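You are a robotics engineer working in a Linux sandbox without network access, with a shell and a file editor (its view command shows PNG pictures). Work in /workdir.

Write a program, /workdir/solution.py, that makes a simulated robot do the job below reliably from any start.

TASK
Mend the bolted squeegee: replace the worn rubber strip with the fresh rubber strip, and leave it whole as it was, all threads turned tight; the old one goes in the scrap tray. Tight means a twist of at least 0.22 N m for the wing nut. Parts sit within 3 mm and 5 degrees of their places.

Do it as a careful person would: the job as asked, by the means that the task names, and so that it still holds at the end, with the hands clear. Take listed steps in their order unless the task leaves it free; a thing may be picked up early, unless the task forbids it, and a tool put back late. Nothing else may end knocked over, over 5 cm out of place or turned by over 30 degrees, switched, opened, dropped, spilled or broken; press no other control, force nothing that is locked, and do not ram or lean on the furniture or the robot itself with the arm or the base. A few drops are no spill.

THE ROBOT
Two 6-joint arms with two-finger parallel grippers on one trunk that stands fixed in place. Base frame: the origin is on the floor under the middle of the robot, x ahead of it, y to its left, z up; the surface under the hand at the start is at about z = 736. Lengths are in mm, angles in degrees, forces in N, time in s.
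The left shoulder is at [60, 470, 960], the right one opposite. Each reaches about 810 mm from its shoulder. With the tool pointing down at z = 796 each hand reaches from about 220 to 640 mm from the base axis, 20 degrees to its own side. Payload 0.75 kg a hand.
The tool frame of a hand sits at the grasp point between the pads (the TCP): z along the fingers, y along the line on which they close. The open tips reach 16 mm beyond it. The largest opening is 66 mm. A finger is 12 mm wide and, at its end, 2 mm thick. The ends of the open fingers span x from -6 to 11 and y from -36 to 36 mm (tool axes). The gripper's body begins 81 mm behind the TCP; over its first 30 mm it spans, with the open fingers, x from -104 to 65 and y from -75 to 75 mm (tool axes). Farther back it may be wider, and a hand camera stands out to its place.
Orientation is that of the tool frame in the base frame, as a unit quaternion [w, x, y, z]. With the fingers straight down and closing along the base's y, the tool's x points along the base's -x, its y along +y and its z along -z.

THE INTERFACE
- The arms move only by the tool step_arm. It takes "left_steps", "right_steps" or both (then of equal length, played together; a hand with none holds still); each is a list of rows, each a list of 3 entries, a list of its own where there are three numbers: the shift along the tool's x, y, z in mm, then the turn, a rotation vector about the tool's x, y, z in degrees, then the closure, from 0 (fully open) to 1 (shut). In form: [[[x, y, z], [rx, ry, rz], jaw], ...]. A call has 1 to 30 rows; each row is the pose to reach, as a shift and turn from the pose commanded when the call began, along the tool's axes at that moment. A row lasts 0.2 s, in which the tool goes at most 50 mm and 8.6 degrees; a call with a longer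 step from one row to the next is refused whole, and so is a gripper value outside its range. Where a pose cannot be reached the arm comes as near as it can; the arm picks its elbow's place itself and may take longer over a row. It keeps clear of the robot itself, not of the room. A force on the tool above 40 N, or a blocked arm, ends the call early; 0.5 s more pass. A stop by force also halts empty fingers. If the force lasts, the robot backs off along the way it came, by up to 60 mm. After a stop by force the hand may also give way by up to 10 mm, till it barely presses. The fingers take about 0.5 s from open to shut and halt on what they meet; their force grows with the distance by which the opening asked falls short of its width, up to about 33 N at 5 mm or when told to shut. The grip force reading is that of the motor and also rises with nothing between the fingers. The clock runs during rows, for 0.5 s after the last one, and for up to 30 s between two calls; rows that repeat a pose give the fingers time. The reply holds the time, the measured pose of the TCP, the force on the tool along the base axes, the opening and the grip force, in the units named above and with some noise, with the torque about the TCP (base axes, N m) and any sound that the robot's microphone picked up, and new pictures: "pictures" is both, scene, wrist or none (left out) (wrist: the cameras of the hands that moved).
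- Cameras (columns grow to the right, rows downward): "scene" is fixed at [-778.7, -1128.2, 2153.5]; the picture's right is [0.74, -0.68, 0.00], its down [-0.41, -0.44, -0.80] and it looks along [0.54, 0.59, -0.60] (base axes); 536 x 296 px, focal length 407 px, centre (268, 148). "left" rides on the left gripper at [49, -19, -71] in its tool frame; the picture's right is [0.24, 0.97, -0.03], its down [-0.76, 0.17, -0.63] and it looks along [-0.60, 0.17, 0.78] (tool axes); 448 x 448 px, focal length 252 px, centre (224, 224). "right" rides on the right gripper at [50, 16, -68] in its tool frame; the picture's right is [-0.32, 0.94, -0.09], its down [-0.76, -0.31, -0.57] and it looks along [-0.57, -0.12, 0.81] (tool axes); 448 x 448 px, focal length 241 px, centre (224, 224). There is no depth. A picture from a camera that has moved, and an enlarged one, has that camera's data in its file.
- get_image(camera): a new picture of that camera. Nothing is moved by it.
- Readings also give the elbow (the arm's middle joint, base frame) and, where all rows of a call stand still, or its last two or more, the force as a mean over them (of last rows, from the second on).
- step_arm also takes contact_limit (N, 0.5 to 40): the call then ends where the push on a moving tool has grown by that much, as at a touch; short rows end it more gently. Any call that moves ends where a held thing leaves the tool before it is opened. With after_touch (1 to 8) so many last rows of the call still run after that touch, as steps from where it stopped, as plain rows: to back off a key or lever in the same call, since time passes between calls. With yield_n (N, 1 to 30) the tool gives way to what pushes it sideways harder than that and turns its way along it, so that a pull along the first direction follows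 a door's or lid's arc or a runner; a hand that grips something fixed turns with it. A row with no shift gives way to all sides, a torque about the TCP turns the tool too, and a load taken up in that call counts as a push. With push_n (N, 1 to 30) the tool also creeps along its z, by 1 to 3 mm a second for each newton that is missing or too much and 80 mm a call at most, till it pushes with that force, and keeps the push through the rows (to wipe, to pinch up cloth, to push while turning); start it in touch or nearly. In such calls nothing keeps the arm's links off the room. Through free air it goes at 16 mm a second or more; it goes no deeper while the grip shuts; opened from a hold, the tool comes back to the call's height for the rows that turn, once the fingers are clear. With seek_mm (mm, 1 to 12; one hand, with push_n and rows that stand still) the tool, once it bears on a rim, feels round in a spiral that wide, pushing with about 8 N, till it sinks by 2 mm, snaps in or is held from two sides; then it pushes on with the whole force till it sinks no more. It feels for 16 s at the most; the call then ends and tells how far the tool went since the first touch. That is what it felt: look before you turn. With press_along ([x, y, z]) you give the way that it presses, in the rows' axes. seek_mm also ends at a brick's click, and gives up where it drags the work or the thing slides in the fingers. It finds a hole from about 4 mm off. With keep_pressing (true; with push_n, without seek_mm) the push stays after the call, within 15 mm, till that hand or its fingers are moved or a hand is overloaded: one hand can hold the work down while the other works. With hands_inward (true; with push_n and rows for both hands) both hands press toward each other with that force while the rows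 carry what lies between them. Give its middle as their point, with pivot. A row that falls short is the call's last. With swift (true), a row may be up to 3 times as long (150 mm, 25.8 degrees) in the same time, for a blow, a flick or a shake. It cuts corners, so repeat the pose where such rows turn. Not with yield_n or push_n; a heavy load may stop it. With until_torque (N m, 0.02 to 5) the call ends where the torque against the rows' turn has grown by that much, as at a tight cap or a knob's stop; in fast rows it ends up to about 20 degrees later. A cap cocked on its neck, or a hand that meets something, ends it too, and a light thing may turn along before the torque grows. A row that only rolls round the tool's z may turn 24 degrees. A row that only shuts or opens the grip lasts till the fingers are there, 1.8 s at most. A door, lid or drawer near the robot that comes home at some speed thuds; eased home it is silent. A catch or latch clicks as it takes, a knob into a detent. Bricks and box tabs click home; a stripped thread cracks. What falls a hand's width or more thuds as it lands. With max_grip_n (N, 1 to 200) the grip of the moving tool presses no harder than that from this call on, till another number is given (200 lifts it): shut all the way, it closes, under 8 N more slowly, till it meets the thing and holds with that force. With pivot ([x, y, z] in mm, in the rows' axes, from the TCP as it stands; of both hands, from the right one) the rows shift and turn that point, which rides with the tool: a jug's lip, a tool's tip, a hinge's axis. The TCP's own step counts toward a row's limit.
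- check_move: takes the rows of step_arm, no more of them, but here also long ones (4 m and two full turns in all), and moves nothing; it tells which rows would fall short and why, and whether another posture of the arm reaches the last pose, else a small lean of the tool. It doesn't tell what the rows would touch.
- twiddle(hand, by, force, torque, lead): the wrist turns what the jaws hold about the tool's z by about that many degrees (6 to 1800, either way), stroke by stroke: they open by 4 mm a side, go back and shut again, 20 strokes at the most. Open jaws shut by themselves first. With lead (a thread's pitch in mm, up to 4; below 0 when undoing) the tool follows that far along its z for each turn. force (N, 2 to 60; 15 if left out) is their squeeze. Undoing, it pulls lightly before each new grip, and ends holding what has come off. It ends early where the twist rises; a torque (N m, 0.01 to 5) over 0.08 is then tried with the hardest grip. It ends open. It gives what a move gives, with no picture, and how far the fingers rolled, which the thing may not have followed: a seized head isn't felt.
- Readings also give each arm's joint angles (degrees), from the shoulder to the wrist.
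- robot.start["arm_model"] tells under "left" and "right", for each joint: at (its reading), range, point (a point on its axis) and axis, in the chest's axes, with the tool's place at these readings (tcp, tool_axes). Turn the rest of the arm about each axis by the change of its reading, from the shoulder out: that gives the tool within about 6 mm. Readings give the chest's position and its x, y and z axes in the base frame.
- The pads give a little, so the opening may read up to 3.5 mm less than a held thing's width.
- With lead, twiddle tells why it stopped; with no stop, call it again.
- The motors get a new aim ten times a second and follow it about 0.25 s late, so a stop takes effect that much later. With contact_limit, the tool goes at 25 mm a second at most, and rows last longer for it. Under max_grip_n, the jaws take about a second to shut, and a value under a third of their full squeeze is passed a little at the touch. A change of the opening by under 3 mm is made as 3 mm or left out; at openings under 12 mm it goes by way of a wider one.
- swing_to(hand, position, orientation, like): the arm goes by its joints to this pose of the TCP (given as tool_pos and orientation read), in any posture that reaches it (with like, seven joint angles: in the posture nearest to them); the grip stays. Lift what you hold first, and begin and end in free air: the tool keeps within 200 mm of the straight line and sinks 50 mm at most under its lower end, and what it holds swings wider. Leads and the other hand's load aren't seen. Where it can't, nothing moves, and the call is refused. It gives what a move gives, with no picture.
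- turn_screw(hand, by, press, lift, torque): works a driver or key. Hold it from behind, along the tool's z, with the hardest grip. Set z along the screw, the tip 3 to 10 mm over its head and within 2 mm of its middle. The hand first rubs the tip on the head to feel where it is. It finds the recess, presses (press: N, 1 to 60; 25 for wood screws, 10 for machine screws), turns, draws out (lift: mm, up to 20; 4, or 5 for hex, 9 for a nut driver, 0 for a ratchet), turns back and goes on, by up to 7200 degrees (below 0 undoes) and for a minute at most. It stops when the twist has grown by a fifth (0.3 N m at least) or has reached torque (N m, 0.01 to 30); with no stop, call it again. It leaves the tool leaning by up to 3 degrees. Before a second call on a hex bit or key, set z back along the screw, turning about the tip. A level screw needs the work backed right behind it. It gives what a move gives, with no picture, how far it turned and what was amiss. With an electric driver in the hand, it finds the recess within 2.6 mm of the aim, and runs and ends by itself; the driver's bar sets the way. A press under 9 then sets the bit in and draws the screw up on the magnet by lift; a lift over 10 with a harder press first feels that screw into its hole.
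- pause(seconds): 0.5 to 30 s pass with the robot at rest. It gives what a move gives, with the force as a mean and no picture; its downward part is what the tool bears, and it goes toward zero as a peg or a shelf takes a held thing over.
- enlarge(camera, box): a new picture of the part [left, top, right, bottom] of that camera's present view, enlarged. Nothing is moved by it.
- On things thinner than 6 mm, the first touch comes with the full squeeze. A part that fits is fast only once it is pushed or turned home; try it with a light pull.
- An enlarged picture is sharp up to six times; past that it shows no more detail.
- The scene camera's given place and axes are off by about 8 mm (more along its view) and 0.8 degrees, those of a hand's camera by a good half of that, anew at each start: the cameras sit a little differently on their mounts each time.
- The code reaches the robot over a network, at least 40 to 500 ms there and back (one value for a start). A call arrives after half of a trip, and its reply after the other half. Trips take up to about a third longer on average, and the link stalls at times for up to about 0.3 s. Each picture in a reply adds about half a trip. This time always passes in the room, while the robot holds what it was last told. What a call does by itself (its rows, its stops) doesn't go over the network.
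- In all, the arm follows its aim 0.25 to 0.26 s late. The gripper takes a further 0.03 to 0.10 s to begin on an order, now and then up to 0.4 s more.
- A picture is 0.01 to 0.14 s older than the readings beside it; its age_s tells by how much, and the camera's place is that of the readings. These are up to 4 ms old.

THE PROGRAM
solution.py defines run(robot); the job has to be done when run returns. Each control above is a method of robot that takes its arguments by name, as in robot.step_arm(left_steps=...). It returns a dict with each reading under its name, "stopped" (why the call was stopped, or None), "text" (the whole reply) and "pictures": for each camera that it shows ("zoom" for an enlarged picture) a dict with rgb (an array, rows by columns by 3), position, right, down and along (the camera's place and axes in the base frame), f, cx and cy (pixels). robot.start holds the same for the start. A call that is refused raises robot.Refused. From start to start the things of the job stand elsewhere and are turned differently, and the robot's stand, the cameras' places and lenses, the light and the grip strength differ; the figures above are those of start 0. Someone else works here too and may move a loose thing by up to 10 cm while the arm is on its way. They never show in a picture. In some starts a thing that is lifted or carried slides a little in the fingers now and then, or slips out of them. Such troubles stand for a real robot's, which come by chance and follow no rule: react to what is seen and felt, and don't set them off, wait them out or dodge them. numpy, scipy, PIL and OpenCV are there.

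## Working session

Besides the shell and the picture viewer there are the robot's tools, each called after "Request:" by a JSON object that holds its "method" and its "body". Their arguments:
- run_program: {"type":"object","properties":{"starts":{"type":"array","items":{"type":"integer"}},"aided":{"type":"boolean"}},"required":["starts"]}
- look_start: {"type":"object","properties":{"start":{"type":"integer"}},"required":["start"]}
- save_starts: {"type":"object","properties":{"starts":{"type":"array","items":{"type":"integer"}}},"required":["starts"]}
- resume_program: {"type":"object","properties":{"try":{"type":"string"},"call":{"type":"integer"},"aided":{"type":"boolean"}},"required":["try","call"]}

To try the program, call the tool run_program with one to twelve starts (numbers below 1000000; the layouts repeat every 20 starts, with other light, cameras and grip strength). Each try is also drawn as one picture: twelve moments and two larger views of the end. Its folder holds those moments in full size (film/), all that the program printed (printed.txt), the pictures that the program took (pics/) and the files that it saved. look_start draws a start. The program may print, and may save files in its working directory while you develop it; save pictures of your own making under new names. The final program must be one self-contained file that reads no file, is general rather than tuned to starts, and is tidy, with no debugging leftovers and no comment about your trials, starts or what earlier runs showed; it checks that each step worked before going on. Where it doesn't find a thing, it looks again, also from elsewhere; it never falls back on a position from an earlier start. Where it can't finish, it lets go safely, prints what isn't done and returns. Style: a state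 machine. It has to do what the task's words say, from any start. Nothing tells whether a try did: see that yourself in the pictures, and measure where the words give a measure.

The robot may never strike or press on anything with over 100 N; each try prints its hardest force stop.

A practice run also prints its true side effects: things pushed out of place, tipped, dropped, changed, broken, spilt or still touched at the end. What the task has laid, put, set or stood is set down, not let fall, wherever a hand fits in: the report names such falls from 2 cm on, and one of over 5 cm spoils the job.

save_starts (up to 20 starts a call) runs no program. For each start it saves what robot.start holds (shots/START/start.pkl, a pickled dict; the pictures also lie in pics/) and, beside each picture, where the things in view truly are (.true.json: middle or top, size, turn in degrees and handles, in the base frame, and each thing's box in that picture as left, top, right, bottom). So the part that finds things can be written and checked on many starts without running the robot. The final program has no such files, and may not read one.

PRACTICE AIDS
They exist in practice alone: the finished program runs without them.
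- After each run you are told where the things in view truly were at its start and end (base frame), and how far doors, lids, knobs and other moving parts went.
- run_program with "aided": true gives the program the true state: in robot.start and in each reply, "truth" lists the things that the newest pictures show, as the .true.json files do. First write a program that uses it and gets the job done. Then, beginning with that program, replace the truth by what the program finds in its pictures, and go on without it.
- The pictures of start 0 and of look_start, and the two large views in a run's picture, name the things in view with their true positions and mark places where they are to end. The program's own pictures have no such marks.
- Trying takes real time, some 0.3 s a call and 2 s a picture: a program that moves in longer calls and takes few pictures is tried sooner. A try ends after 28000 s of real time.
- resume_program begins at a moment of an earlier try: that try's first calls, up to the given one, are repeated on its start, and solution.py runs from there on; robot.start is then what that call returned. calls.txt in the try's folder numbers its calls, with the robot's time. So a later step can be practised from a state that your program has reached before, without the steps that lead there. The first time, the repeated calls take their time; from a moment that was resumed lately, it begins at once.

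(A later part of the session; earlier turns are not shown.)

```bash
cd /workdir && cat src/5_job.py
```

```text
# --------------------------------------------------------------------- job

CRUISE = 100.         # height of a travelling TCP over the table
STEADY, HOLD_DOWN = 4., 20.      # N that keep the squeegee from turning with a nut
SNUG, TIGHT = .06, .32           # N m; the latter with a margin over the .22 asked for
BINDING = 16.         # droop of a strip's end that is caught on its stud
SETBACKS = 30

HANDLE_STATIONS = ((10, 0, 150), 0), ((0, -60, 100), 0), ((0, -30, 100), -70), ((0, 60, 100), -70), ((0, 60, 100), 20)
STRIP_STATIONS = ((0, 0, 110), 0), ((-12, 40, 70), -80)
TRAY_STATIONS = ((-40, 0, 170), 0), ((-40, 0, 100), 0), ((0, 60, 120), -80), ((0, -60, 120), 80), ((0, -30, 90), 90)


class Job:
    """The state machine. Each state is a method that does one step, checks it and returns the next state."""

    def __init__(self, robot):
        self.left, self.right = Arm(robot, "left"), Arm(robot, "right")
        self.scene = Scene()
        self.part = self.anchor = None
        self.setbacks = 0

    # ---- looking

    def observe(self, thing, arm):
        """Looks at a thing, and once more, closer, if it doesn't show."""
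        view = arm.look()
        if not self.scene.track(thing, view) and not self.scene.track(thing, arm.zoom(view, thing.pose[:3, 3], 160)):
            thing.lost = True
            raise Setback(f"the {thing.name} is not where it was")
        return view

    def sights(self, arm, thing, stations):
        """Finds a thing, and looks at it from stations over it, each given as a place and a yaw."""
        self.find(thing, arm)
        for place, yaw in stations:
            ahead = frame(thing.pose[:3, 3], (0, 0, wrap(heading(thing.pose), 180)))
            arm.move(arm.in_reach(over(ahead, place, yaw)))
            if not arm.camera_found:
                arm.find_camera()
            view = arm.look()
            if not self.scene.track_roughly(thing, view, thing.pose):
                raise Setback(f"the {thing.name} is not where it was")
            yield thing, arm.angles, view, thing.pose

    def true_up(self, arm, sights, tolerance):
        """Corrects the arm's posture by the sights, and gives the size of the things in them, as a factor."""
        offsets, factor, poses, left_over = calibrate(arm, sights)
        if not arm.camera_found or left_over > tolerance * (1 + self.setbacks / 6):
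            raise Setback(f"the views of the {arm.side} camera do not agree")
        arm.correct(offsets)
        for thing, pose in poses.items():
            thing.put(pose)
        return factor

    def find(self, thing, arm, near=None):
        """Looks for a thing from one place after another, beginning near a given thing or where it was last."""
        scene, side = self.scene, np.sign(arm.points[0, 1])
        height = 120 if thing in scene.nuts else 240
        first = thing.pose[:2, 3] if thing.known else near.pose[:2, 3] if near else np.array([400, 180 * side])
        shifts = sorted(product(np.arange(-240, 241, height), repeat=2), key=lambda shift: norm(shift) - .1 * side * shift[1])
        for (x, y), yaw in product(shifts, (0, 60 * side)):
            place = first + (.7 * x, y)
            if 150 < place[0] < 620 and -150 < side * place[1] < 720:
                self.travel(arm, arm.in_reach(over(up(scene.table), (np.clip(place[0], 270, 480), place[1], height), yaw, 20)))
                if scene.search(thing, arm.look(), place, 1.15 * height):
                    thing.lost = False
                    return
        raise Setback(f"the {thing.name} is nowhere to be seen")

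    def find_again(self, thing):
        """Finds a lost thing: on the studs if it was there, or else wherever it has got to."""
        scene, arm = self.scene, self.arm_for(thing)
        if thing.carrier is scene.handle:
            self.find(scene.handle, arm)
            for yaw in (0, -60, 60):
                self.travel(arm, arm.in_reach(over(np.eye(4), thing.pose[:3, 3] + (0, 0, 60), yaw)))
                if scene.track(thing, arm.look()):
                    thing.lost = False
                    return
        if thing in scene.parts:
            thing.attach(None)
            thing.astray = True
            scene.bend(thing, RESTING / 2)
        self.find(thing, arm, scene.fresh if thing is scene.board else None)
        if thing in scene.parts and self.on_studs(thing):
            thing.attach(scene.handle)
            thing.astray = False

    def on_studs(self, part):
        local = inv(self.scene.handle.pose) @ part.pose
        square = part in self.scene.nuts or abs(wrap(heading(local), 180)) < 3
        return square and tilt(local) < 12 and norm(local[:2, 3] - part.seat[:2]) < 3 and local[2, 3] < part.seat[2] + 9

    # ---- moving and holding

    def arm_for(self, thing):
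        scene = self.scene
        far = thing is scene.worn and thing.carrier is not scene.handle and thing.pose[1, 3] < 0
        return self.right if far or thing is scene.tray else self.left

    def held(self, arm):
        return next((part for part in self.scene.parts if part.carrier is arm), None)

    def shortfall(self, thing):
        """The shift that a thing needs for the hand to work on it."""
        scene = self.scene
        places = [(-48, 0, 0)] + [nut.seat for nut in scene.nuts] if thing is scene.handle else [thing.hold]
        return max(map(self.arm_for(thing).shortfall, apply(thing.pose, places)), key=norm)

    def travel(self, arm, goal):
        """Goes up, across and down to the goal."""
        cruise = self.scene.table + CRUISE
        if norm(error(arm.pose, goal)[:2]) > 12:
            if arm.pose[2, 3] < cruise - 10:
                arm.rise(cruise - arm.pose[2, 3], 15)
            if goal[2, 3] < cruise - 10:
                arm.move(up(cruise - goal[2, 3]) @ goal)
        arm.move(goal, 25 if goal[2, 3] > cruise - 10 else 12)

    def withdraw(self, arm):
        self.travel(arm, over(up(self.scene.table), (300, .9 * arm.points[0, 1], 250)))

    def grasp(self, part):
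        """The tool's pose for taking a part."""
        return over(part.pose if part.astray else level(part.pose), part.hold + (0, 0, TIPS), part.yaw)

    def straddle(self, arm, thing, goal, opening):
        """Brings the open fingers round a thing, looking on the way. goal() is the tool's pose by the latest look."""
        arm.opening = min(opening, OPEN)
        self.travel(arm, up(30) @ goal())
        self.observe(thing, arm)
        arm.move(up(20) @ goal(), 8)
        arm.move(goal(), 6)
        self.observe(thing, arm)
        arm.settle(goal(), across=.7, yaw=1.)

    @staticmethod
    def close(arm, width):
        arm.grip(0)
        if not -6 < arm.gap - width < 2.5:
            raise Setback(f"the fingers shut on {arm.gap:.0f} mm, not on {width:.0f} mm")

    def tool_for(self, pose):
        """Where the tool stands when the held part has this pose."""
        return pose @ inv(self.part.local)

    def lift_off(self):
        """Lifts the gripped part off the studs. Where it binds, it goes back down a little and tries again."""
        scene, arm, part, handle = self.scene, self.left, self.part, self.scene.handle
        start, before, strip = arm.pose, level(handle.pose), part in scene.strips
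        step, wiggle = (.3, 4) if strip else (1, 1.5) if part is scene.bar else (2, 0)
        on_stud = before[2, 3] + STUD_TOP * scene.scale - part.pose[2, 3]
        clear = on_stud + (15 if strip else 6)
        part.attach(arm)
        scene.bend(part, HANGING)
        # A strip that is held by its bend leans, so that the drooping end does not bind on its stud.
        tip = part.pose @ frame((0, 100 * scene.scale, 0))
        leaning = tip @ frame(turn=(-3.5 * np.sign(part.hold[1]), 0, 0)) @ inv(tip) @ start
        height, retries = 0., 3 * strip
        while height < clear and retries >= 0:
            height = min(height + 6, clear) if strip else clear
            arm.move(up(height) @ leaning, step, wiggle)
            view = arm.look()
            if scene.droop(part, view) > BINDING if strip else not scene.stands(view, part.pose):
                height, retries = max(min(height - 9, on_stud - 9), 0), retries - 1
                arm.move(up(height) @ leaning, 1, wiggle / 2)
        if retries < 0:
            arm.move(start, 1, wiggle / 2)
            handle.put(before)
            scene.seat(part)
            part.lost = True
            raise Setback(f"the {part.name} binds on the studs")

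    def lower(self, goal, top, bottom):
        """Lowers the held part in short steps for as long as it follows. goal(height) is the tool's pose."""
        arm = self.left
        for height in np.linspace(top, bottom, int((top - bottom) / 3) + 2)[1:]:
            if arm.pose[2, 3] > goal(height)[2, 3] + 6:
                return
            arm.move(goal(height), .8, 1.5)

    # ---- turning nuts

    def face_nut(self, way):
        """Straddles the nut with room for a half turn: way is 1 to screw on, -1 to undo. Gives the wrist's angle."""
        arm, nut = self.left, self.part
        square = arm.handier(self.grasp(nut) @ spin(heading(nut.local)), 90 * way)
        wrist = way * np.clip(way * arm.wrist(square) + (0, 35, -35)[self.setbacks % 3], 25, 150)
        facing = square @ spin(arm.wrist(square) - wrist)
        self.straddle(arm, nut, lambda: frame(self.grasp(nut)[:3, 3], rotvec(facing)), nut.width + 12)
        self.anchor = nut.pose[:3, 3]
        return wrist

    def stroke(self, way, wrist):
        """Takes the nut by its wing tips and turns it to half a turn from the given wrist angle. Tells whether it is snug.

        The squeegee creeps toward the axis of each stroke, so that is set a little toward where it stood.
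        """
        arm, nut = self.left, self.part
        homeward = (self.anchor - nut.pose[:3, 3]) * (1, 1, 0)
        grasp = frame(homeward / max(8, norm(homeward))) @ self.grasp(nut)
        phase = heading(inv(arm.pose) @ grasp)
        arm.settle(grasp @ spin(-phase), across=1., height=1.8, lean=1.5, yaw=5.)
        lead_in = way * ((way * phase + 15) % 180 - 15)
        if abs(lead_in) > 3:
            arm.roll(lead_in)
        self.close(arm, nut.width)
        arm.press(STEADY)
        snug = arm.roll(arm.angles[5] - wrist + 180 * way, until_torque=SNUG)
        arm.press(0)
        return snug

    def swing_back(self, wrist):
        """Opens, turns back and gives the nut's height over its seat."""
        arm, nut = self.left, self.part
        arm.grip(nut.width + 12)
        arm.roll(arm.angles[5] - wrist)
        self.observe(nut, arm)
        return nut.local[2, 3] - nut.seat[2]

    def wrench(self, way, **options):
        """Twists the straddled nut by its hub and the roots of its wings, holding the squeegee down through it."""
        arm, nut = self.left, self.part
        grasp = arm.handier(self.grasp(nut) @ spin(90), 30 * way)
        arm.roll(arm.angles[5] - arm.wrist(grasp))
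        arm.settle(grasp @ frame((-2, 0, 2)), across=.8, lean=1.5, yaw=5.)
        self.close(arm, HUB_WIDTH * self.scene.scale)
        arm.press(HOLD_DOWN)
        firm = arm.roll(60 * way, 3, **options)
        arm.press(0)
        return firm

    # ---- states

    def survey(self):
        """Finds the squeegee and the fresh strip, and from several views their size and the left arm's true posture."""
        scene, arm = self.scene, self.left
        self.withdraw(self.right)
        sights = [*self.sights(arm, scene.handle, HANDLE_STATIONS), *self.sights(arm, scene.fresh, STRIP_STATIONS)]
        scene.resize(self.true_up(arm, sights, 1.8))
        scene.table = scene.handle.pose[2, 3]
        scene.board.lost = True
        return self.choose

    def survey_tray(self):
        """Finds the scrap tray, and from several views of it the right arm's true posture."""
        scene, arm, tray = self.scene, self.right, self.scene.tray
        sights = scene.find_length(list(self.sights(arm, tray, TRAY_STATIONS)))
        tray.shape = moved(tray.shape, scale=self.true_up(arm, sights, 4.))
        self.withdraw(arm)
        return self.choose

    def choose(self):
        """Picks the next step from where the parts are."""
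        scene, handle = self.scene, self.scene.handle
        if self.setbacks >= SETBACKS:
            return self.give_up
        for arm, survey in ((self.left, self.survey), (self.right, self.survey_tray)):
            if not arm.offsets.any():
                return survey
        for thing in scene.things:
            if thing.lost and not isinstance(thing.carrier, Arm):
                self.find_again(thing)
                if not self.held(self.right) and self.arm_for(thing) is self.right:
                    self.withdraw(self.right)
        dismantling = scene.worn.carrier is handle
        if dismantling:
            due = next(part for part in (*scene.nuts, scene.bar, scene.worn) if part.carrier is handle)
        else:
            due = next((part for part in scene.parts if not self.done(part)), None)
        self.part = self.held(self.right) or self.held(self.left) or next((part for part in scene.parts if part.astray), due)

        if self.part is None:
            return self.inspect
        if self.part.carrier is self.right:
            return self.scrap
        if self.part.carrier is self.left:
            if self.part is not due or self.part.lost or self.part.astray or norm(self.shortfall(handle)) > 15:
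                return self.park
            return self.hand_over if due is scene.worn else self.fit_on
        if self.shortfall(handle).any() or self.shortfall(self.part).any():
            return self.draw_near
        if self.part.carrier is handle and self.part in scene.nuts:
            return self.unscrew if dismantling or self.part.astray else self.screw_on
        return self.pick

    def done(self, part):
        if part is self.scene.worn:
            return part.carrier is self.scene.tray
        return part.carrier is self.scene.handle and (part.tight or part not in self.scene.nuts)

    def draw_near(self):
        """Slides the squeegee or the next part, with the tool leaning toward it, till the upright tool reaches it."""
        scene, handle = self.scene, self.scene.handle
        thing = handle if self.part.carrier is handle or self.shortfall(handle).any() else self.part
        arm, shift = self.arm_for(thing), self.shortfall(thing)
        if thing is handle:
            end = np.sign(shift @ handle.pose[:3, 1])
            width, grasp = 31.5 * scene.scale, over(np.eye(4), np.multiply((60.2, 55 * end, 32), scene.scale), -90 * end, -15)
        else:
            tips = frame(apply(thing.pose, thing.hold))
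            lean = frame(turn=np.cross((0, 0, 1), unit(shift)) * min(1 + norm(shift) / 2, 25))
            width, grasp = thing.width, inv(level(thing.pose)) @ arm.handier(up(-3) @ tips @ lean @ inv(tips) @ self.grasp(thing))
        self.straddle(arm, thing, lambda: level(thing.pose) @ grasp, width + 15)
        arm.grip(0 if thing is handle else width + 3)
        thing.lost = True
        slide = frame(unit(shift) * min(norm(shift) + (20 if thing is handle else 6), 45))
        arm.move(slide @ arm.pose, 5)
        thing.put(slide @ thing.pose)
        arm.grip(width + 12)
        arm.rise(40)
        if scene.track(thing, arm.look()):
            thing.lost = False
        return self.choose

    def unscrew(self):
        """Turns a nut up till it rises no more, and lifts it off."""
        scene, arm, nut = self.scene, self.left, self.part
        nut.astray = nut.tight = False
        rise = PITCH * scene.scale / 2
        wrist = self.face_nut(-1)
        heights = [nut.local[2, 3] - nut.seat[2]]
        for _ in range(28):
            lags = rise * np.arange(len(heights)) - heights
            if self.stroke(-1, wrist):
                self.swing_back(wrist)
                self.wrench(-1)
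                heights = []
            elif len(heights) > 2 and heights[-1] > 2.5 and lags[-2:].mean() - np.median(lags[-8:-2]) > rise:
                nut.thread = np.mean(heights[-2:])
                nut.put(frame(nut.pose[:3, 3] * (0, 0, 1) + arm.pose[:3, 3] * (1, 1, 0), (0, 0, heading(arm.pose))))
                self.lift_off()
                return self.choose
            heights.append(self.swing_back(wrist))
        raise Setback("the wing nut does not come up its stud")

    def pick(self):
        """Takes up a part, with the wrist turned so that it can also set it on the studs."""
        scene, part = self.scene, self.part
        arm = self.arm_for(part)

        def strain(turn):
            grasp = self.grasp(part) @ spin(turn)
            seated = self.left.in_reach(level(scene.handle.pose) @ frame(part.seat) @ inv(part.pose) @ grasp)
            return max(abs(arm.wrist(grasp)), abs(arm.wrist(seated)) if part in (scene.fresh, scene.bar) else 0)

        if part is scene.worn:
            # If it binds on the studs when held by its middle, it is next taken by its bend.
            by_bend = part.carrier is scene.handle and part.tries % 2
            part.hold[1] = (BENDS[0] - 2.5) * scene.scale * by_bend
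        part.tries += 1
        offset = spin(min((0, 180), key=strain)) @ frame((0 if part in scene.nuts else -PAD[0], 0, 0))
        self.straddle(arm, part, lambda: self.grasp(part) @ offset, part.width + 14)
        self.close(arm, part.width)
        if part.carrier is scene.handle:
            self.lift_off()
        else:
            part.attach(arm)
            scene.bend(part, HANGING)
            arm.rise(25, 4)
        part.astray = False
        if part in scene.strips:
            scene.find_bend(part, arm.look())
        self.observe(part, arm)
        return self.choose

    def park(self):
        """Sets the held part down on its spot on the parts board."""
        scene, arm, part = self.scene, self.left, self.part

        def goal(turn):
            return self.tool_for(level(scene.board.pose) @ frame(part.spot, (0, 0, turn)))

        turn = min((0, 180), key=lambda turn: abs(arm.wrist(goal(turn))))
        self.travel(arm, arm.in_reach(frame(scene.board.pose[:3, 3] + (0, 0, 140), rotvec(goal(turn))) @ frame((30, 0, 0))))
        self.observe(scene.board, arm)
        self.travel(arm, up(25) @ goal(turn))
        scene.track(part, arm.look())
        arm.move(up(10) @ goal(turn), 8)
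        arm.move(up(-.5) @ goal(turn), 2)
        part.attach(None)
        part.lost = part.astray = False
        scene.bend(part, RESTING)
        arm.grip(part.width + 10)
        arm.rise(30)
        self.observe(part, arm)
        return self.choose

    def hand_over(self):
        """Holds the worn strip on edge between the arms, where the right hand takes it beside the left."""
        scene, left, right, worn = self.scene, self.left, self.right, self.part
        right.grip(OPEN)
        right.move(over(up(scene.table), (300, -330, 250)))
        place = (350, 0, scene.table + 180)
        offer = left.handier(frame(place, (90, 0, 0)))
        self.travel(left, frame((0, 120, 0)) @ over(np.eye(4), place, heading(left.pose) + 180))
        left.move(frame((0, 120, 0)) @ offer)
        left.move(offer)
        scene.bend(worn, FLAT)
        self.observe(worn, left)
        taken_at = apply(inv(worn.local), PAD)[1]
        hold = frame((worn.hold[0], taken_at - 28 * np.sign(taken_at), 10 * scene.scale - TIPS), (0, 0, 90))
        hold = inv(worn.pose) @ right.handier(worn.pose @ hold) @ frame((-PAD[0], 0, 0))
        right.move(worn.pose @ hold @ up(-120))
        for distance in (70, 25):
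            right.move(worn.pose @ hold @ up(-distance))
            if not scene.track_roughly(worn, right.look(), worn.pose):
                raise Setback("the right hand does not see the worn strip")
        right.move(worn.pose @ hold @ up(-15), 8)
        right.move(worn.pose @ hold, 5)
        right.settle(worn.pose @ hold, 1.2, 1.2, 1.5, 1.5)
        self.close(right, worn.width)
        worn.attach(right)
        left.grip(OPEN)
        left.move(left.pose @ up(-120))
        self.withdraw(left)
        return self.scrap

    def scrap(self):
        """Lays the worn strip in the tray."""
        scene, arm, worn = self.scene, self.right, self.part
        middle = frame(worn.shape[0].middle)
        upside_down = worn.local[2, 2] > 0

        def goal(turn):
            lying = frame((0, 0, TRAY_FLOOR + 7), (0, 0, turn)) @ frame(turn=(0, 180 * upside_down, 0))
            return self.tool_for(level(scene.tray.pose) @ lying @ inv(middle))

        turn = min((0, 180), key=lambda turn: abs(arm.wrist(arm.in_reach(goal(turn)))))
        # Held crosswise, the strip leaves both ends of the tray in view.
        crosswise = over(level(scene.tray.pose), (0, 0, 130))
        arm.move(arm.handier(arm.in_reach(crosswise), arm.wrist(arm.in_reach(goal(turn))) / 2))
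        scene.bend(worn, -HANGING if upside_down else HANGING)
        scene.track(worn, self.observe(scene.tray, arm))
        arm.move(arm.in_reach(up(80) @ goal(turn)))
        arm.move(up(38) @ goal(turn), 8)
        arm.move(goal(turn), 5)
        worn.attach(None)
        worn.put(worn.pose @ middle @ frame(turn=(180 * upside_down, 0, 0)) @ inv(middle))
        worn.lost, worn.astray = False, True
        scene.bend(worn, FLAT)
        arm.grip(worn.width + 7)
        arm.rise(90)
        self.observe(worn, arm)
        if norm(apply(inv(scene.tray.pose) @ worn.pose, middle[:3, 3]) - (0, 0, TRAY_FLOOR)) > 22:
            raise Setback("the worn strip does not lie in the tray")
        worn.attach(scene.tray)
        worn.astray = False
        self.withdraw(arm)
        return self.choose

    def fit_on(self):
        """Lowers the held part over the studs. A nut is also given its first turn."""
        scene, arm, part = self.scene, self.left, self.part
        nut, turn = part in scene.nuts, 0.
        top, bottom = STUD_TOP * scene.scale, part.seat[2] + part.thread

        def goal(height, aside=0.):
            return self.tool_for(level(scene.handle.pose) @ frame((aside, part.seat[1], height), (0, 0, turn)))

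        if nut:
            turn = wrap(150 - 25 * (self.setbacks % 3) - arm.wrist(goal(top)))
        self.travel(arm, goal(top + 18, 0 if nut else -36))
        self.observe(part, arm)
        self.observe(scene.handle, arm)
        if tilt(part.local) < 172:
            part.astray = True
            raise Setback(f"the {part.name} has turned in the fingers")
        arm.move(goal(top + 10), 8)
        for height in (8, 4):
            arm.settle(goal(top + height), across=.6, yaw=.4)
            scene.track(scene.handle, self.observe(part, arm))
        arm.dip(goal(top))
        if not nut:
            self.lower(goal, top - 3, bottom)
        arm.press(STEADY)
        for angle in (3, -6, 6, -3):
            arm.roll(angle)
        if nut and part.pose[2, 3] < scene.handle.pose[2, 3] + top - 1.5:
            arm.roll(arm.angles[5] + 140, until_torque=2 * SNUG)
        arm.press(0)
        if abs(arm.gap - part.width) > 6:
            part.attach(None)
            part.lost = True
            raise Setback(f"the {part.name} has twisted out of the fingers")
        scene.track(scene.handle, self.observe(part, arm))
        if (inv(scene.handle.pose) @ part.pose)[2, 3] > min(bottom + 5, top - 2) or tilt(part.pose) > 8:
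            self.lift_off()
            raise Setback(f"the {part.name} does not go onto the studs")
        scene.seat(part)
        arm.grip(part.width + 12)
        arm.rise(30)
        self.observe(part, arm)
        return self.choose if nut else self.check_seat

    def check_seat(self):
        """Looks whether the strip or the bar lies flat on the studs from end to end."""
        scene, arm, part = self.scene, self.left, self.part
        for y in (-55, 55):
            self.travel(arm, arm.handier(arm.in_reach(over(level(scene.handle.pose), (0, y, CRUISE)))))
            view = self.observe(scene.handle, arm)
            pose, share = fit([view], part.shape, part.pose, HELD[0], scene.others(part), HELD[1])
            if share < part.sure or abs(error(part.pose, pose)).max() > 3:
                part.astray = True
                raise Setback(f"the {part.name} does not lie flat on the studs")
        return self.choose

    def screw_on(self):
        """Runs a nut down by its wings, and tightens it by its hub."""
        nut, fall = self.part, PITCH * self.scene.scale / 2
        wrist = self.face_nut(1)
        heights = [nut.local[2, 3] - nut.seat[2]]
        while not self.stroke(1, wrist):
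            heights.append(self.swing_back(wrist))
            if len(heights) > 6 and np.mean(heights[-7:-5]) - np.mean(heights[-2:]) < 2 * fall:
                nut.astray = True
                raise Setback("the wing nut does not run down its stud")
        if self.swing_back(wrist) > max(nut.thread - 2.5, 2):
            nut.astray = True
            raise Setback("the wing nut jams on its stud")
        tight = self.wrench(1, until_torque=TIGHT)
        self.swing_back(wrist)
        if not tight:
            raise Setback("the wing nut does not get tight")
        nut.tight = True
        return self.choose

    def inspect(self):
        """Looks the mended squeegee over, and takes the hand away."""
        scene, arm = self.scene, self.left
        self.travel(arm, arm.in_reach(over(level(scene.handle.pose), (0, 0, 130))))
        self.observe(scene.handle, arm)
        self.withdraw(arm)
        print("Done: the fresh strip is clamped, the wing nuts are tight and the worn strip is in the scrap tray.")

    def recover(self):
        """Notes what the hands still hold, and gets them clear of the work and of each other."""
        for arm in (self.right, self.left):
            part = self.held(arm)
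            if part and abs(arm.gap - part.width) > 6:
                part.lost = True
                if arm.gap < 2.5:
                    part.attach(None)
            if not self.held(arm):
                arm.grip(max(arm.opening, arm.gap + 12 * (arm.opening == 0), 46))
            if arm.pose[2, 2] > -.5:
                arm.move(arm.pose @ up(-60))
                self.withdraw(arm)
            elif arm is self.right and not self.held(arm):
                self.withdraw(arm)
            else:
                arm.rise(max(0., self.scene.table + CRUISE - arm.pose[2, 3]))
        return self.choose

    def give_up(self):
        """Sets down what is held, takes the hands away and tells what is not done."""
        for arm, set_down in ((self.right, self.scrap), (self.left, self.park)):
            self.part = self.held(arm)
            with suppress(Setback, arm.robot.Refused):
                if self.part:
                    set_down()
            with suppress(Setback, arm.robot.Refused):
                if self.held(arm):
                    arm.rise(self.scene.table + 65 - arm.pose[2, 3], 5)
            with suppress(Setback, arm.robot.Refused):
                arm.grip(OPEN)
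                self.withdraw(arm)
        for part in self.scene.parts:
            if not self.done(part):
                print(f"Not done: the {part.name} is not", "in the scrap tray." if part is self.scene.worn else "fast in its place.")


def run(robot):
    job = Job(robot)
    state = job.survey
    while state:
        try:
            state = state()
        except (Setback, robot.Refused) as trouble:
            print(f"Setback in {state.__name__}: {trouble}")
            job.setbacks += 1
            state = job.recover if job.setbacks <= SETBACKS else job.give_up
```

```bash
cd /workdir && cat dev/harness.py dev/sub.py dev/lg.py dev/mm.py && cat dev/raw.py && ls runs dev
```

```text
import sys,pickle,time,traceback,os,types,io
sys.path.insert(0,'/workdir/dev')
from base import Log
import numpy as np, cv2
import main as M
from main import inv,rotvec,heading,level,error,apply
np.set_printoptions(precision=1,suppress=True,linewidth=220)
STATES='survey survey_tray unscrew pick park hand_over scrap fit_on screw_on tighten finish recover draw_near stand_up check_seat inspect give_up'.split()
def overlay(view,solids,pose,others,k=2):
    im=cv2.resize(view.rgb.astype(np.uint8),None,fx=k,fy=k,interpolation=cv2.INTER_CUBIC)
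    try:
        P,px,n,a,b=view.edges(solids,pose,others,3);seen,w=view.match(px,n,a,b,3);good=(w>.3)&(abs(((seen-px)*n).sum(1))<1.2)
        for p,g in zip(px,good): cv2.circle(im,tuple(np.round(((p+.5)*k-.5)*8).astype(int)),9,(0,255,255) if g else (255,0,0),-1,cv2.LINE_AA,3)
    except Exception: pass
    return im
class P(pickle.Pickler):
    def persistent_id(s,o): return 'robot' if isinstance(o,Log) else None
def go(robot,resume=None,exp=None):
    real=sys.stdout;sys.stdout=open('out.txt','w',buffering=1);R=Log(robot);G={};os.makedirs('st',exist_ok=True);fits=open('fits.pkl','wb')
    def wrap(cls,name,after):
        f=getattr(cls,name)
        def g(*a,**k):
            n=R.n;r=f(*a,**k);after(r,n,*a,**k);return r
        g.__name__=name;setattr(cls,name,g)
    wrap(M.Arm,'move',lambda r,n,s,goal,*a,**k:print(R.n,s.side[0],'move',goal[:3,3],'err',error(s.pose,goal),'q5',round(s.angles[5])))
    wrap(M.Arm,'settle',lambda r,n,s,goal,*a,**k:R.n>n and print(R.n,s.side[0],'settle',R.n-n,error(s.pose,goal)))
    wrap(M.Arm,'grip',lambda r,n,s,o,*a,**k:print(R.n,s.side[0],'grip',round(o),s.gap))
    wrap(M.Arm,'roll',lambda r,n,s,o,*a,**k:print(R.n,'roll',round(o),'q5',round(s.angles[5]),'STOP' if r else '',s.pose[:3,3],s.gap))
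    wrap(M.Arm,'dip',lambda r,n,s,goal,*a,**k:print(R.n,'dip',error(s.pose,goal)))
    wrap(M.Scene,'droop',lambda r,n,*a:print(R.n,'droop',r))
    wrap(M.Arm,'press',lambda r,n,s,o,*a,**k:print(R.n,'press',o,s.pose[:3,3]))
    wrap(M.Arm,'find_camera',lambda r,n,s:print(R.n,'camera',r,s.camera[:3,3]))
    wrap(M,'calibrate',lambda r,n,*a:print('CAL',r[0],round(r[1],3),'left over',round(r[3],2)))
    def bf(r,n,views,solids,guesses,*a): G['fit']=(r,views,solids,guesses,a)
    wrap(M,'best_fit',bf)
    def loc(r,n,s,thing,view,*a,**k):
        (pose,share),views,solids,guesses,st=G['fit']
        if pose is None: print(R.n,'  SEE',thing.name,'no guess');return
        g=min(guesses,key=lambda g:np.abs(error(g,pose)).sum())
        print(R.n,'  SEE',thing.name,'%.2f'%share,'' if r else 'FAIL',pose[:3,3],'h %.1f'%heading(pose),'d',error(g,pose),('loc '+str(thing.local[:3,3])) if thing.carrier else '')
        pickle.dump((R.n,thing.name,cv2.imencode('.jpg',overlay(views[0],solids,pose,st[1])[...,::-1],[1,80])[1],share,pose,views[0].eye,guesses,st[0],st[2:],[[([(x.points.astype('f4'),x.stuff,x.traced) for x in so],T) for so,T in B] for B in([(solids,pose)],st[1],views[0].fingers)]),fits);fits.flush()
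    wrap(M.Scene,'locate',loc)
    get=R.get_image
    def gi(**k):
        o=get(**k)
        if 'truth' in o: print(R.n,'    true',' '.join('%s%s/%.0f/%s'%(x['name'][:2],[round(c) for c in x['centre']],x['yaw'],x.get('tilt')) for x in o['truth'] if x['name'][:2] in('wi','cl','fr','wo','bo')))
        return o
    R.get_image=gi
    for name in STATES:
        if hasattr(M.Job,name):
            def mk(name,f):
                def g(s,*a):
                    print(R.n,'=== STATE',name,s.part and s.part.name)
                    with open(f'st/{R.n}.pkl','wb') as h: P(h).dump((s.__dict__,name))
                    try: return f(s,*a)
                    except M.Setback as e: print(R.n,'!!! SETBACK',name,e);real.write(f'{R.n} {name}: {str(e)[4:40]}; ');raise
                g.__name__=name;return g
            setattr(M.Job,name,mk(name,getattr(M.Job,name)))
    if resume:
        u=pickle.Unpickler(open(resume,'rb'));u.persistent_load=lambda i:R;d,name=u.load();R.n=int(os.path.basename(resume)[:-4])
        M.Job.__init__=lambda s,r:s.__dict__.update(d);sv=M.Job.survey
        def first(s): M.Job.survey=sv;return getattr(s,name)
        M.Job.survey=first
    t=time.process_time();M.SETBACKS=int(open('/workdir/dev/limit').read())
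    try:
        if exp:
            import importlib;j=M.Job(R);importlib.import_module(exp).go(j,R)
        else: M.run(R)
    except Exception: traceback.print_exc(file=sys.stdout);real.write("")
    print('END cpu',time.process_time()-t);real.write(os.popen('tail -n 2 out.txt | head -n 1').read()[:60])
import glob
def sub(a,b,n=1):
    hits=[f for f in sorted(glob.glob('/workdir/src/*.py')) if a in open(f).read()]
    assert len(hits)==1,(hits,a)
    s=open(hits[0]).read();assert n==0 or s.count(a)==n,(s.count(a),a);open(hits[0],'w').write(s.replace(a,b))
def method(name,text,indent=4):
    import re
    pat=re.compile(r'^'+' '*indent+r'def '+name+r'\(.*?(?=^ {0,%d}[^\s]|\Z)'%indent,re.S|re.M)
    hits=[f for f in sorted(glob.glob('/workdir/src/*.py')) if pat.search(open(f).read())]
    assert len(hits)==1,(hits,name)
    s=open(hits[0]).read();assert len(pat.findall(s))==1,name
    old=pat.search(s).group(0);tail=old[len(old.rstrip('\n')):]
    open(hits[0],'w').write(pat.sub(lambda m:(text.strip('\n')+tail) if text.strip() else '',s))
import sys,glob,re
d=glob.glob(f'/workdir/runs/{int(sys.argv[1]):03d}_start{sys.argv[2]}')[0];a,b=map(int,sys.argv[3].split('-'));keep=sys.argv[4].split(',') if len(sys.argv)>4 else []
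for l in open(d+'/out.txt'):
    m=re.match(r'(\d+) ',l)
    if m and a<=int(m.group(1))<=b:
        if '  true' in l:
            t=[x for x in re.findall(r'\w\w\[.*?\]/\S+',l) if x[:2] in keep]
            if t: print('     ',*t)
        else: print(re.sub(r' +',' ',l.rstrip())[:230])
# mm.py cols size run:start:ids[o] ...   (o = overlay)
import sys; sys.path.insert(0,'/workdir/dev')
from ov import *
ims=[];lab=[]
for a in sys.argv[3:]:
    r,s,ids=a.split(':');o=ids.endswith('o');ids=ids.rstrip('o')
    ids=[i for x in ids.split(',') for i in range(int(x.split('-')[0]),int(x.split('-')[-1])+1)];d=rundir(r,s)
    if o:
        for f in fits(d):
            if f[0] in ids: ims.append(cv2.imdecode(f[2],1)[...,::-1]);lab.append('s%s %d %s %.2f'%(s,f[0],f[1],f[3]))
    else:
        for x in pics(d):
            if x[0] in ids: ims.append(x[2]['rgb']);lab.append(f's{s} {x[0]}')
mont(ims,int(sys.argv[1]),int(sys.argv[2]),lab)
import sys; sys.path.insert(0,'/workdir/dev')
from show import *
L=load(rundir(sys.argv[1],sys.argv[2]));a,b=map(int,sys.argv[3].split('-'));h=sys.argv[4] if len(sys.argv)>4 else 'left'
for i in range(a,b+1):
    n,kw,o,t=L[i]
    if 't' in o: print(i,n[:5],o['t'],o[h+'_tool_pos'],'F',o[h+'_ft_force'],'T',o[h+'_wrist_torque'],'gap',o[h+'_finger_gap'],o[h+'_finger_force'],'q5',o[h+'_joint angles'][-1],o['stopped'] or '',{k:v for k,v in o.items() if not k.startswith(('left_','right_','chest')) and k not in('t','text','truth','pictures','stopped')} or '')
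dev:
__pycache__
ba.py
base.py
core.py
crop.py
e1.py
e2.py
e3.py
e4.py
e5.py
harness.py
lag.pkl
lagdata.py
lagplot.py
lg.py
limit
main.py
mm.py
o.pkl
o2.pkl
old.py
ov.py
p1.py
raw.py
rp.py
show.py
spins.py
sub.py
t1.py
t10.py
t11.py
t12.py
t13.py
t14.py
t2.py
t20.py
t21.py
t22.py
t3.py
t4.py
t5.py
t6.py
t7.py
t8.py
t9.py
vis.py
zb.py

runs:
028_start21
028_start26
028_start28
028_start34
028_start36
028_start39
030_start21
030_start22
030_start23
030_start24
030_start25
030_start27
030_start29
030_start34
030_start36
030_start39
036_start21
036_start22
036_start23
036_start24
036_start26
036_start27
036_start29
036_start34
```

```bash
cd /workdir && python3 dev/lg.py 36 27 600-660 fr,bo | cut -c1-200; echo; python3 dev/lg.py 36 29 600-650 fr,bo | cut -c1-200
```

```text
600 l move [357.7 426.7 841.8] err [ 0.8 1.5 -0.2 0.1 -0.3 -0.3] q5 -86
601 l move [357.7 426.7 810. ] err [ 1.8 -1.5 0.3 0.1 -0.2 0.4] q5 -87
      bo[341, 111, 766]/-100/0 fr[365, 429, 768]/-92/0
602 SEE fresh strip 0.96 [370.5 430.7 762.1] h -1.6 d [ 0.2 -0.1 0.2 0.1 0. 0. ]
603 l move [357.8 426.6 800.2] err [-0.3 -0.8 -0.7 0.1 0.1 -0.1] q5 -87
604 l move [357.8 426.6 780.2] err [ 0.1 -0.8 -0.3 0.1 -0. -0.1] q5 -87
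      bo[341, 111, 766]/-100/0 fr[365, 429, 768]/-92/0
605 SEE fresh strip 0.94 [370.4 430.6 762.5] h -1.7 d [-0.1 -0.2 0.4 0.1 -0. -0.1]
606 l settle 1 [ 0.5 -0.4 0.4 0.4 -0.1 -0.2]
607 l grip 0 49.8
608 l move [357.6 426.9 805.2] err [-0.2 -0.2 -0.5 -0. -0.2 0.1] q5 -87
      bo[341, 111, 766]/-100/0 fr[365, 429, 791]/-92/0
      bo[341, 111, 766]/-100/0 fr[365, 429, 791]/-92/0
610 SEE fresh strip 0.95 [370.7 431.1 787.6] h -1.9 d [ 0.1 0.4 -0.3 0.4 -0.3 -0.1] loc [ 4.6 12.8 18. ]
610 === STATE fit_on fresh strip
611 l move [357.8 427.1 841.8] err [ 1.1 -0.7 -0.5 -0.1 -0. 0.1] q5 -87
612 l move [255.1 122.2 841.8] err [ 2.1 -1.1 -0.2 -0.1 -0.1 -0.2] q5 -43
613 l move [255.1 122.2 819.9] err [ 2.1 -1.2 -0.9 -0. 0. -0.2] q5 -43
      bo[341, 111, 766]/-100/0 fr[259, 126, 805]/-100/0
614 SEE fresh strip 0.91 [266.1 125.1 802.7] h -10.2 d [-0.1 -0.2 -0. 0.1 0.5 0.1] loc [ 4.3 12.7 18. ]
      bo[341, 111, 766]/-100/0 fr[259, 126, 805]/-100/0
615 SEE squeegee 0.82 [304.6 117.9 742.3] h -9.9 d [ 0.8 0.4 0.2 -0.1 -0. 0.6]
616 l move [291.3 116.1 812.1] err [ 0.9 0.9 -0.2 -0.3 0.1 0.5] q5 -47
620 l settle 4 [-0.2 0.2 -0.7 -0.6 0.7 -0.1]
      bo[341, 111, 766]/-100/0 fr[298, 119, 796]/-100/1
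621 SEE fresh strip 0.96 [305.1 117.9 793. ] h -9.9 d [ 0.1 0. 0. -0.3 0.1 -0.1] loc [ 4.4 12.7 18. ]
621 SEE squeegee 0.81 [304.4 117.7 742.2] h -9.5 d [-0.2 -0.2 -0.1 -0. 0. 0.4]
622 l settle 1 [ 0.2 0.4 -0.9 -0.3 0.3 -0.4]
      bo[341, 111, 766]/-100/0 fr[298, 118, 792]/-99/1
623 SEE fresh strip 0.96 [304.3 117.6 788.9] h -9.1 d [ 0. 0. 0. 0.1 -0.1 -0. ] loc [ 4.4 12.8 18. ]
623 SEE squeegee 0.80 [304.4 117.8 742. ] h -9.5 d [-0. 0.1 -0.2 0. 0. 0. ]
625 l settle 2 [ 0. 0. 0.4 -0.4 0.7 0. ]
626 dip [ 0.8 -0.5 1.7 -0.9 0.4 -0.1]
627 l move [291. 115.7 795.8] err [ 1.4 -1.3 0.1 -0.3 -0. 0.2] q5 -46
628 l move [291. 115.7 792.9] err [-0.7 1.4 -1.5 0.3 0. -0.3] q5 -46
629 l move [291. 115.7 790. ] err [ 1. -1.5 1.7 -0.2 -0. 0.6] q5 -46
630 l move [291. 115.7 787. ] err [-0.3 0.8 -0.2 0. 0.1 -0.5] q5 -45
631 l move [291. 115.7 784.1] err [ 1.1 -0. 1.1 -0.2 0. -0.2] q5 -45
632 l move [291. 115.7 781.2] err [ 0.8 -0.1 0.4 -0.2 0. -0.3] q5 -45
633 l move [291. 115.7 778.3] err [ 0.5 0.4 -0.1 -0.1 0.2 0.3] q5 -46
634 l move [291. 115.7 775.4] err [ 0.7 0.7 -0.6 -0. 0.2 0.6] q5 -46
635 l move [291. 115.7 772.5] err [ 0.1 1.2 -1. 0.3 0.2 -0.4] q5 -45
636 press 4.0 [290.7 114.9 772.6]
637 roll 3 q5 -46 [290.4 115.3 772.4] 49.8
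638 roll -6 q5 -44 [289.8 114.7 772.5] 49.8
639 roll 6 q5 -46 [290. 115.1 772.5] 49.8
640 roll -3 q5 -46 [290. 115.1 772.5] 49.8
641 press 0 [290. 115.1 772.7]
      bo[340, 111, 766]/-99/0 fr[297, 118, 763]/-100/0
642 SEE fresh strip 0.55 FAIL [303.3 116.9 755. ] h -9.6 d [-0.1 -0.2 0.2 -0.2 0.1 0. ] loc [ 4.4 12.8 18. ]
642 SEE fresh strip 0.68 [301.4 110.6 756.2] h -9.6 d [-1. -0.6 1.4 1.5 9.3 0. ] loc [-2.3 11.9 16.6]
642 SEE squeegee 0.82 [303.2 117.7 742.5] h -8.8 d [-1.1 -0. 0.5 -0.1 -0. 0.6]
644 l move [290. 115.1 778.7] err [ 0.9 -0.3 -0.6 -0.1 -0.1 -0.2] q5 -45
      bo[339, 111, 766]/-99/0 fr[296, 118, 766]/-99/0
645 droop 6
646 l move [290. 115.1 784.7] err [ 0.6 -0. 0.2 0. 0. -0. ] q5 -46
      bo[339, 110, 768]/-100/2 fr[296, 118, 770]/-100/0
647 droop 6
649 l move [290. 115.1 790.7] err [ 0.7 -0.8 1. -0.3 -0.2 -0.3] q5 -45
      bo[339, 111, 771]/-100/5 fr[296, 118, 776]/-99/0
650 droop 6
652 l move [290. 115.1 796.7] err [ 0.6 0.1 1.4 -0.2 -0. 1. ] q5 -47
      bo[338, 110, 774]/-101/9 fr[296, 118, 781]/-101/0
653 droop 9
655 l move [290. 115.1 802.7] err [ 1.8 -1.6 2.6 -0.5 -0.4 -0.5] q5 -45
      bo[336, 112, 777]/-99/10 fr[294, 119, 786]/-99/2
656 droop 6
658 l move [290. 115.1 808.7] err [ 1.2 -0.9 2.2 -0.4 -0.1 0.7] q5 -46
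      bo[337, 111, 783]/-100/10 fr[295, 119, 792]/-100/1
659 droop 9

      bo[359, 126, 760]/-86/0 fr[277, 435, 784]/-84/0
      bo[359, 126, 760]/-86/0 fr[277, 435, 784]/-84/0
601 SEE fresh strip 0.96 [284.5 436.9 782.3] h 6.0 d [-0.4 0.1 0.2 -0.1 -0.4 -0. ] loc [ 4.5 12.1 16.6]
601 === STATE fit_on fresh strip
602 l move [273.1 431.2 837.1] err [ 1.1 0.2 0.9 -0.1 -0.4 -0. ] q5 -72
603 l move [278.6 116.2 837.1] err [-0.4 -0.8 1.6 -0.3 0.1 -0.2] q5 -26
604 l move [278.6 116.2 811.8] err [-0.5 0.8 2. -0. -0.1 -0.4] q5 -26
      bo[359, 126, 760]/-86/0 fr[282, 118, 796]/-85/0
605 SEE fresh strip 0.94 [290.7 120.6 793.1] h 4.5 d [ 0. -0.1 0.1 -0.1 0.3 0. ] loc [ 4.4 12.1 16.5]
      bo[359, 126, 760]/-86/0 fr[282, 118, 796]/-85/0
606 SEE squeegee 0.77 [326.3 125. 737.6] h 4.2 d [ 0.2 0.9 0.1 0. -0.1 0.1]
607 l move [314.6 119.7 803.8] err [-1.2 0.2 0.4 -0. -0.2 -0.1] q5 -30
608 l settle 1 [ 0.3 -0.3 0.8 -0.3 -0.8 0.2]
      bo[359, 126, 760]/-86/0 fr[317, 123, 787]/-86/1
609 SEE fresh strip 0.96 [325.8 125.5 784.4] h 4.0 d [-0. 0.2 0.1 -0. -0.2 -0. ] loc [ 4.5 12.1 16.4]
609 SEE squeegee 0.83 [326. 125. 737.4] h 4.3 d [-0.3 0. -0.2 0. 0. 0.1]
611 l settle 2 [-0. -0.2 0.5 -0.5 -0.5 -0. ]
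      bo[359, 126, 760]/-86/0 fr[317, 123, 785]/-86/1
612 SEE fresh strip 0.76 [325.9 125.1 780.8] h 4.5 d [ 0. -0.2 0.3 -1.2 1.5 0.2] loc [ 4.3 12.1 16.2]
612 SEE squeegee 0.82 [326.1 124.9 737.5] h 4.2 d [ 0.1 -0. 0. 0. -0. -0. ]
615 l settle 3 [-0. 0.2 0.3 -0.3 -0.2 -0.1]
616 dip [ 0.4 -0.3 3.7 -0.9 -0.6 -0.3]
617 l move [314.1 119.4 787.2] err [-0.4 0.2 0.7 -0.2 -0.1 0.1] q5 -28
618 l move [314.1 119.4 784.4] err [ 0. -0.3 0.1 0.1 0.3 -0.4] q5 -27
619 l move [314.1 119.4 781.7] err [-0.2 0.7 0.4 -0. -0.2 0.3] q5 -28
620 l move [314.1 119.4 778.9] err [-0.3 0.3 0.5 -0.1 0.1 0.1] q5 -28
621 l move [314.1 119.4 776.2] err [ 0.5 0.4 1. -0. -0.1 -0.4] q5 -27
622 l move [314.1 119.4 773.4] err [ 0.6 0.3 2.1 -0. -0.1 0.1] q5 -28
623 l move [314.1 119.4 770.7] err [-0.1 0.6 -0.6 0.1 0. 0.2] q5 -28
624 l move [314.1 119.4 767.9] err [-0.2 0.2 0.9 0.2 0. -0.6] q5 -27
625 l move [314.1 119.4 765.2] err [-0.4 0.4 -1.6 0.2 0.1 -0.3] q5 -27
626 press 4.0 [314.4 119. 766.7]
627 roll 3 q5 -28 [314.4 119.1 766.7] 47.2
628 roll -6 q5 -26 [313.6 119.2 766.2] 47.2
629 roll 6 q5 -28 [313.8 119.6 766.2] 47.2
630 roll -3 q5 -27 [313.7 119.6 766.2] 47.2
631 press 0 [313.7 119.7 766.2]
      bo[358, 125, 760]/-86/0 fr[317, 123, 757]/-86/1
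632 SEE fresh strip 0.61 FAIL [325.7 125.4 749.8] h 4.1 d [-0.1 0. -0.6 0.4 -0.1 -0.3] loc [ 4.3 12.1 16.2]
632 SEE fresh strip 0.65 [325.5 119. 750.3] h 4.2 d [-0.7 -0.4 0. -0.3 9.5 -0.3] loc [-2. 11.4 16.1]
632 SEE squeegee 0.75 [325.9 124.5 737.4] h 4.4 d [-0.2 -0.5 -0.1 -0.1 -0.1 0.1]
634 l move [313.7 119.7 772.2] err [ 1.1 -0.4 1. -0.2 -0.2 -0.4] q5 -27
      bo[357, 127, 760]/-85/0 fr[316, 123, 759]/-85/2
635 droop 6
637 l move [313.7 119.7 778.2] err [ 1.3 -1.7 3. -0.6 -0.5 0.9] q5 -28
      bo[357, 127, 760]/-87/0 fr[316, 125, 762]/-86/1
638 droop 6
640 l move [313.7 119.7 784.2] err [ 1.4 -2. 4.3 -0.7 -0.3 -0.9] q5 -26
      bo[357, 129, 762]/-84/3 fr[315, 125, 766]/-85/2
641 droop 6
643 l move [313.7 119.7 790.2] err [ 0.3 0.1 1.8 -0.1 -0.3 0.3] q5 -28
      bo[356, 126, 766]/-86/8 fr[316, 123, 775]/-86/1
644 droop 6
646 l move [313.7 119.7 796.2] err [ 1.1 -2.5 4.8 -0.8 -0.5 -0.2] q5 -27
      bo[355, 128, 769]/-85/9 fr[316, 125, 779]/-85/1
647 droop 6
649 l move [313.7 119.7 802.2] err [ 0.1 0.3 3.1 -0.4 -0.4 0.5] q5 -28
      bo[357, 126, 776]/-86/9 fr[317, 123, 786]/-86/1
650 droop 6
```

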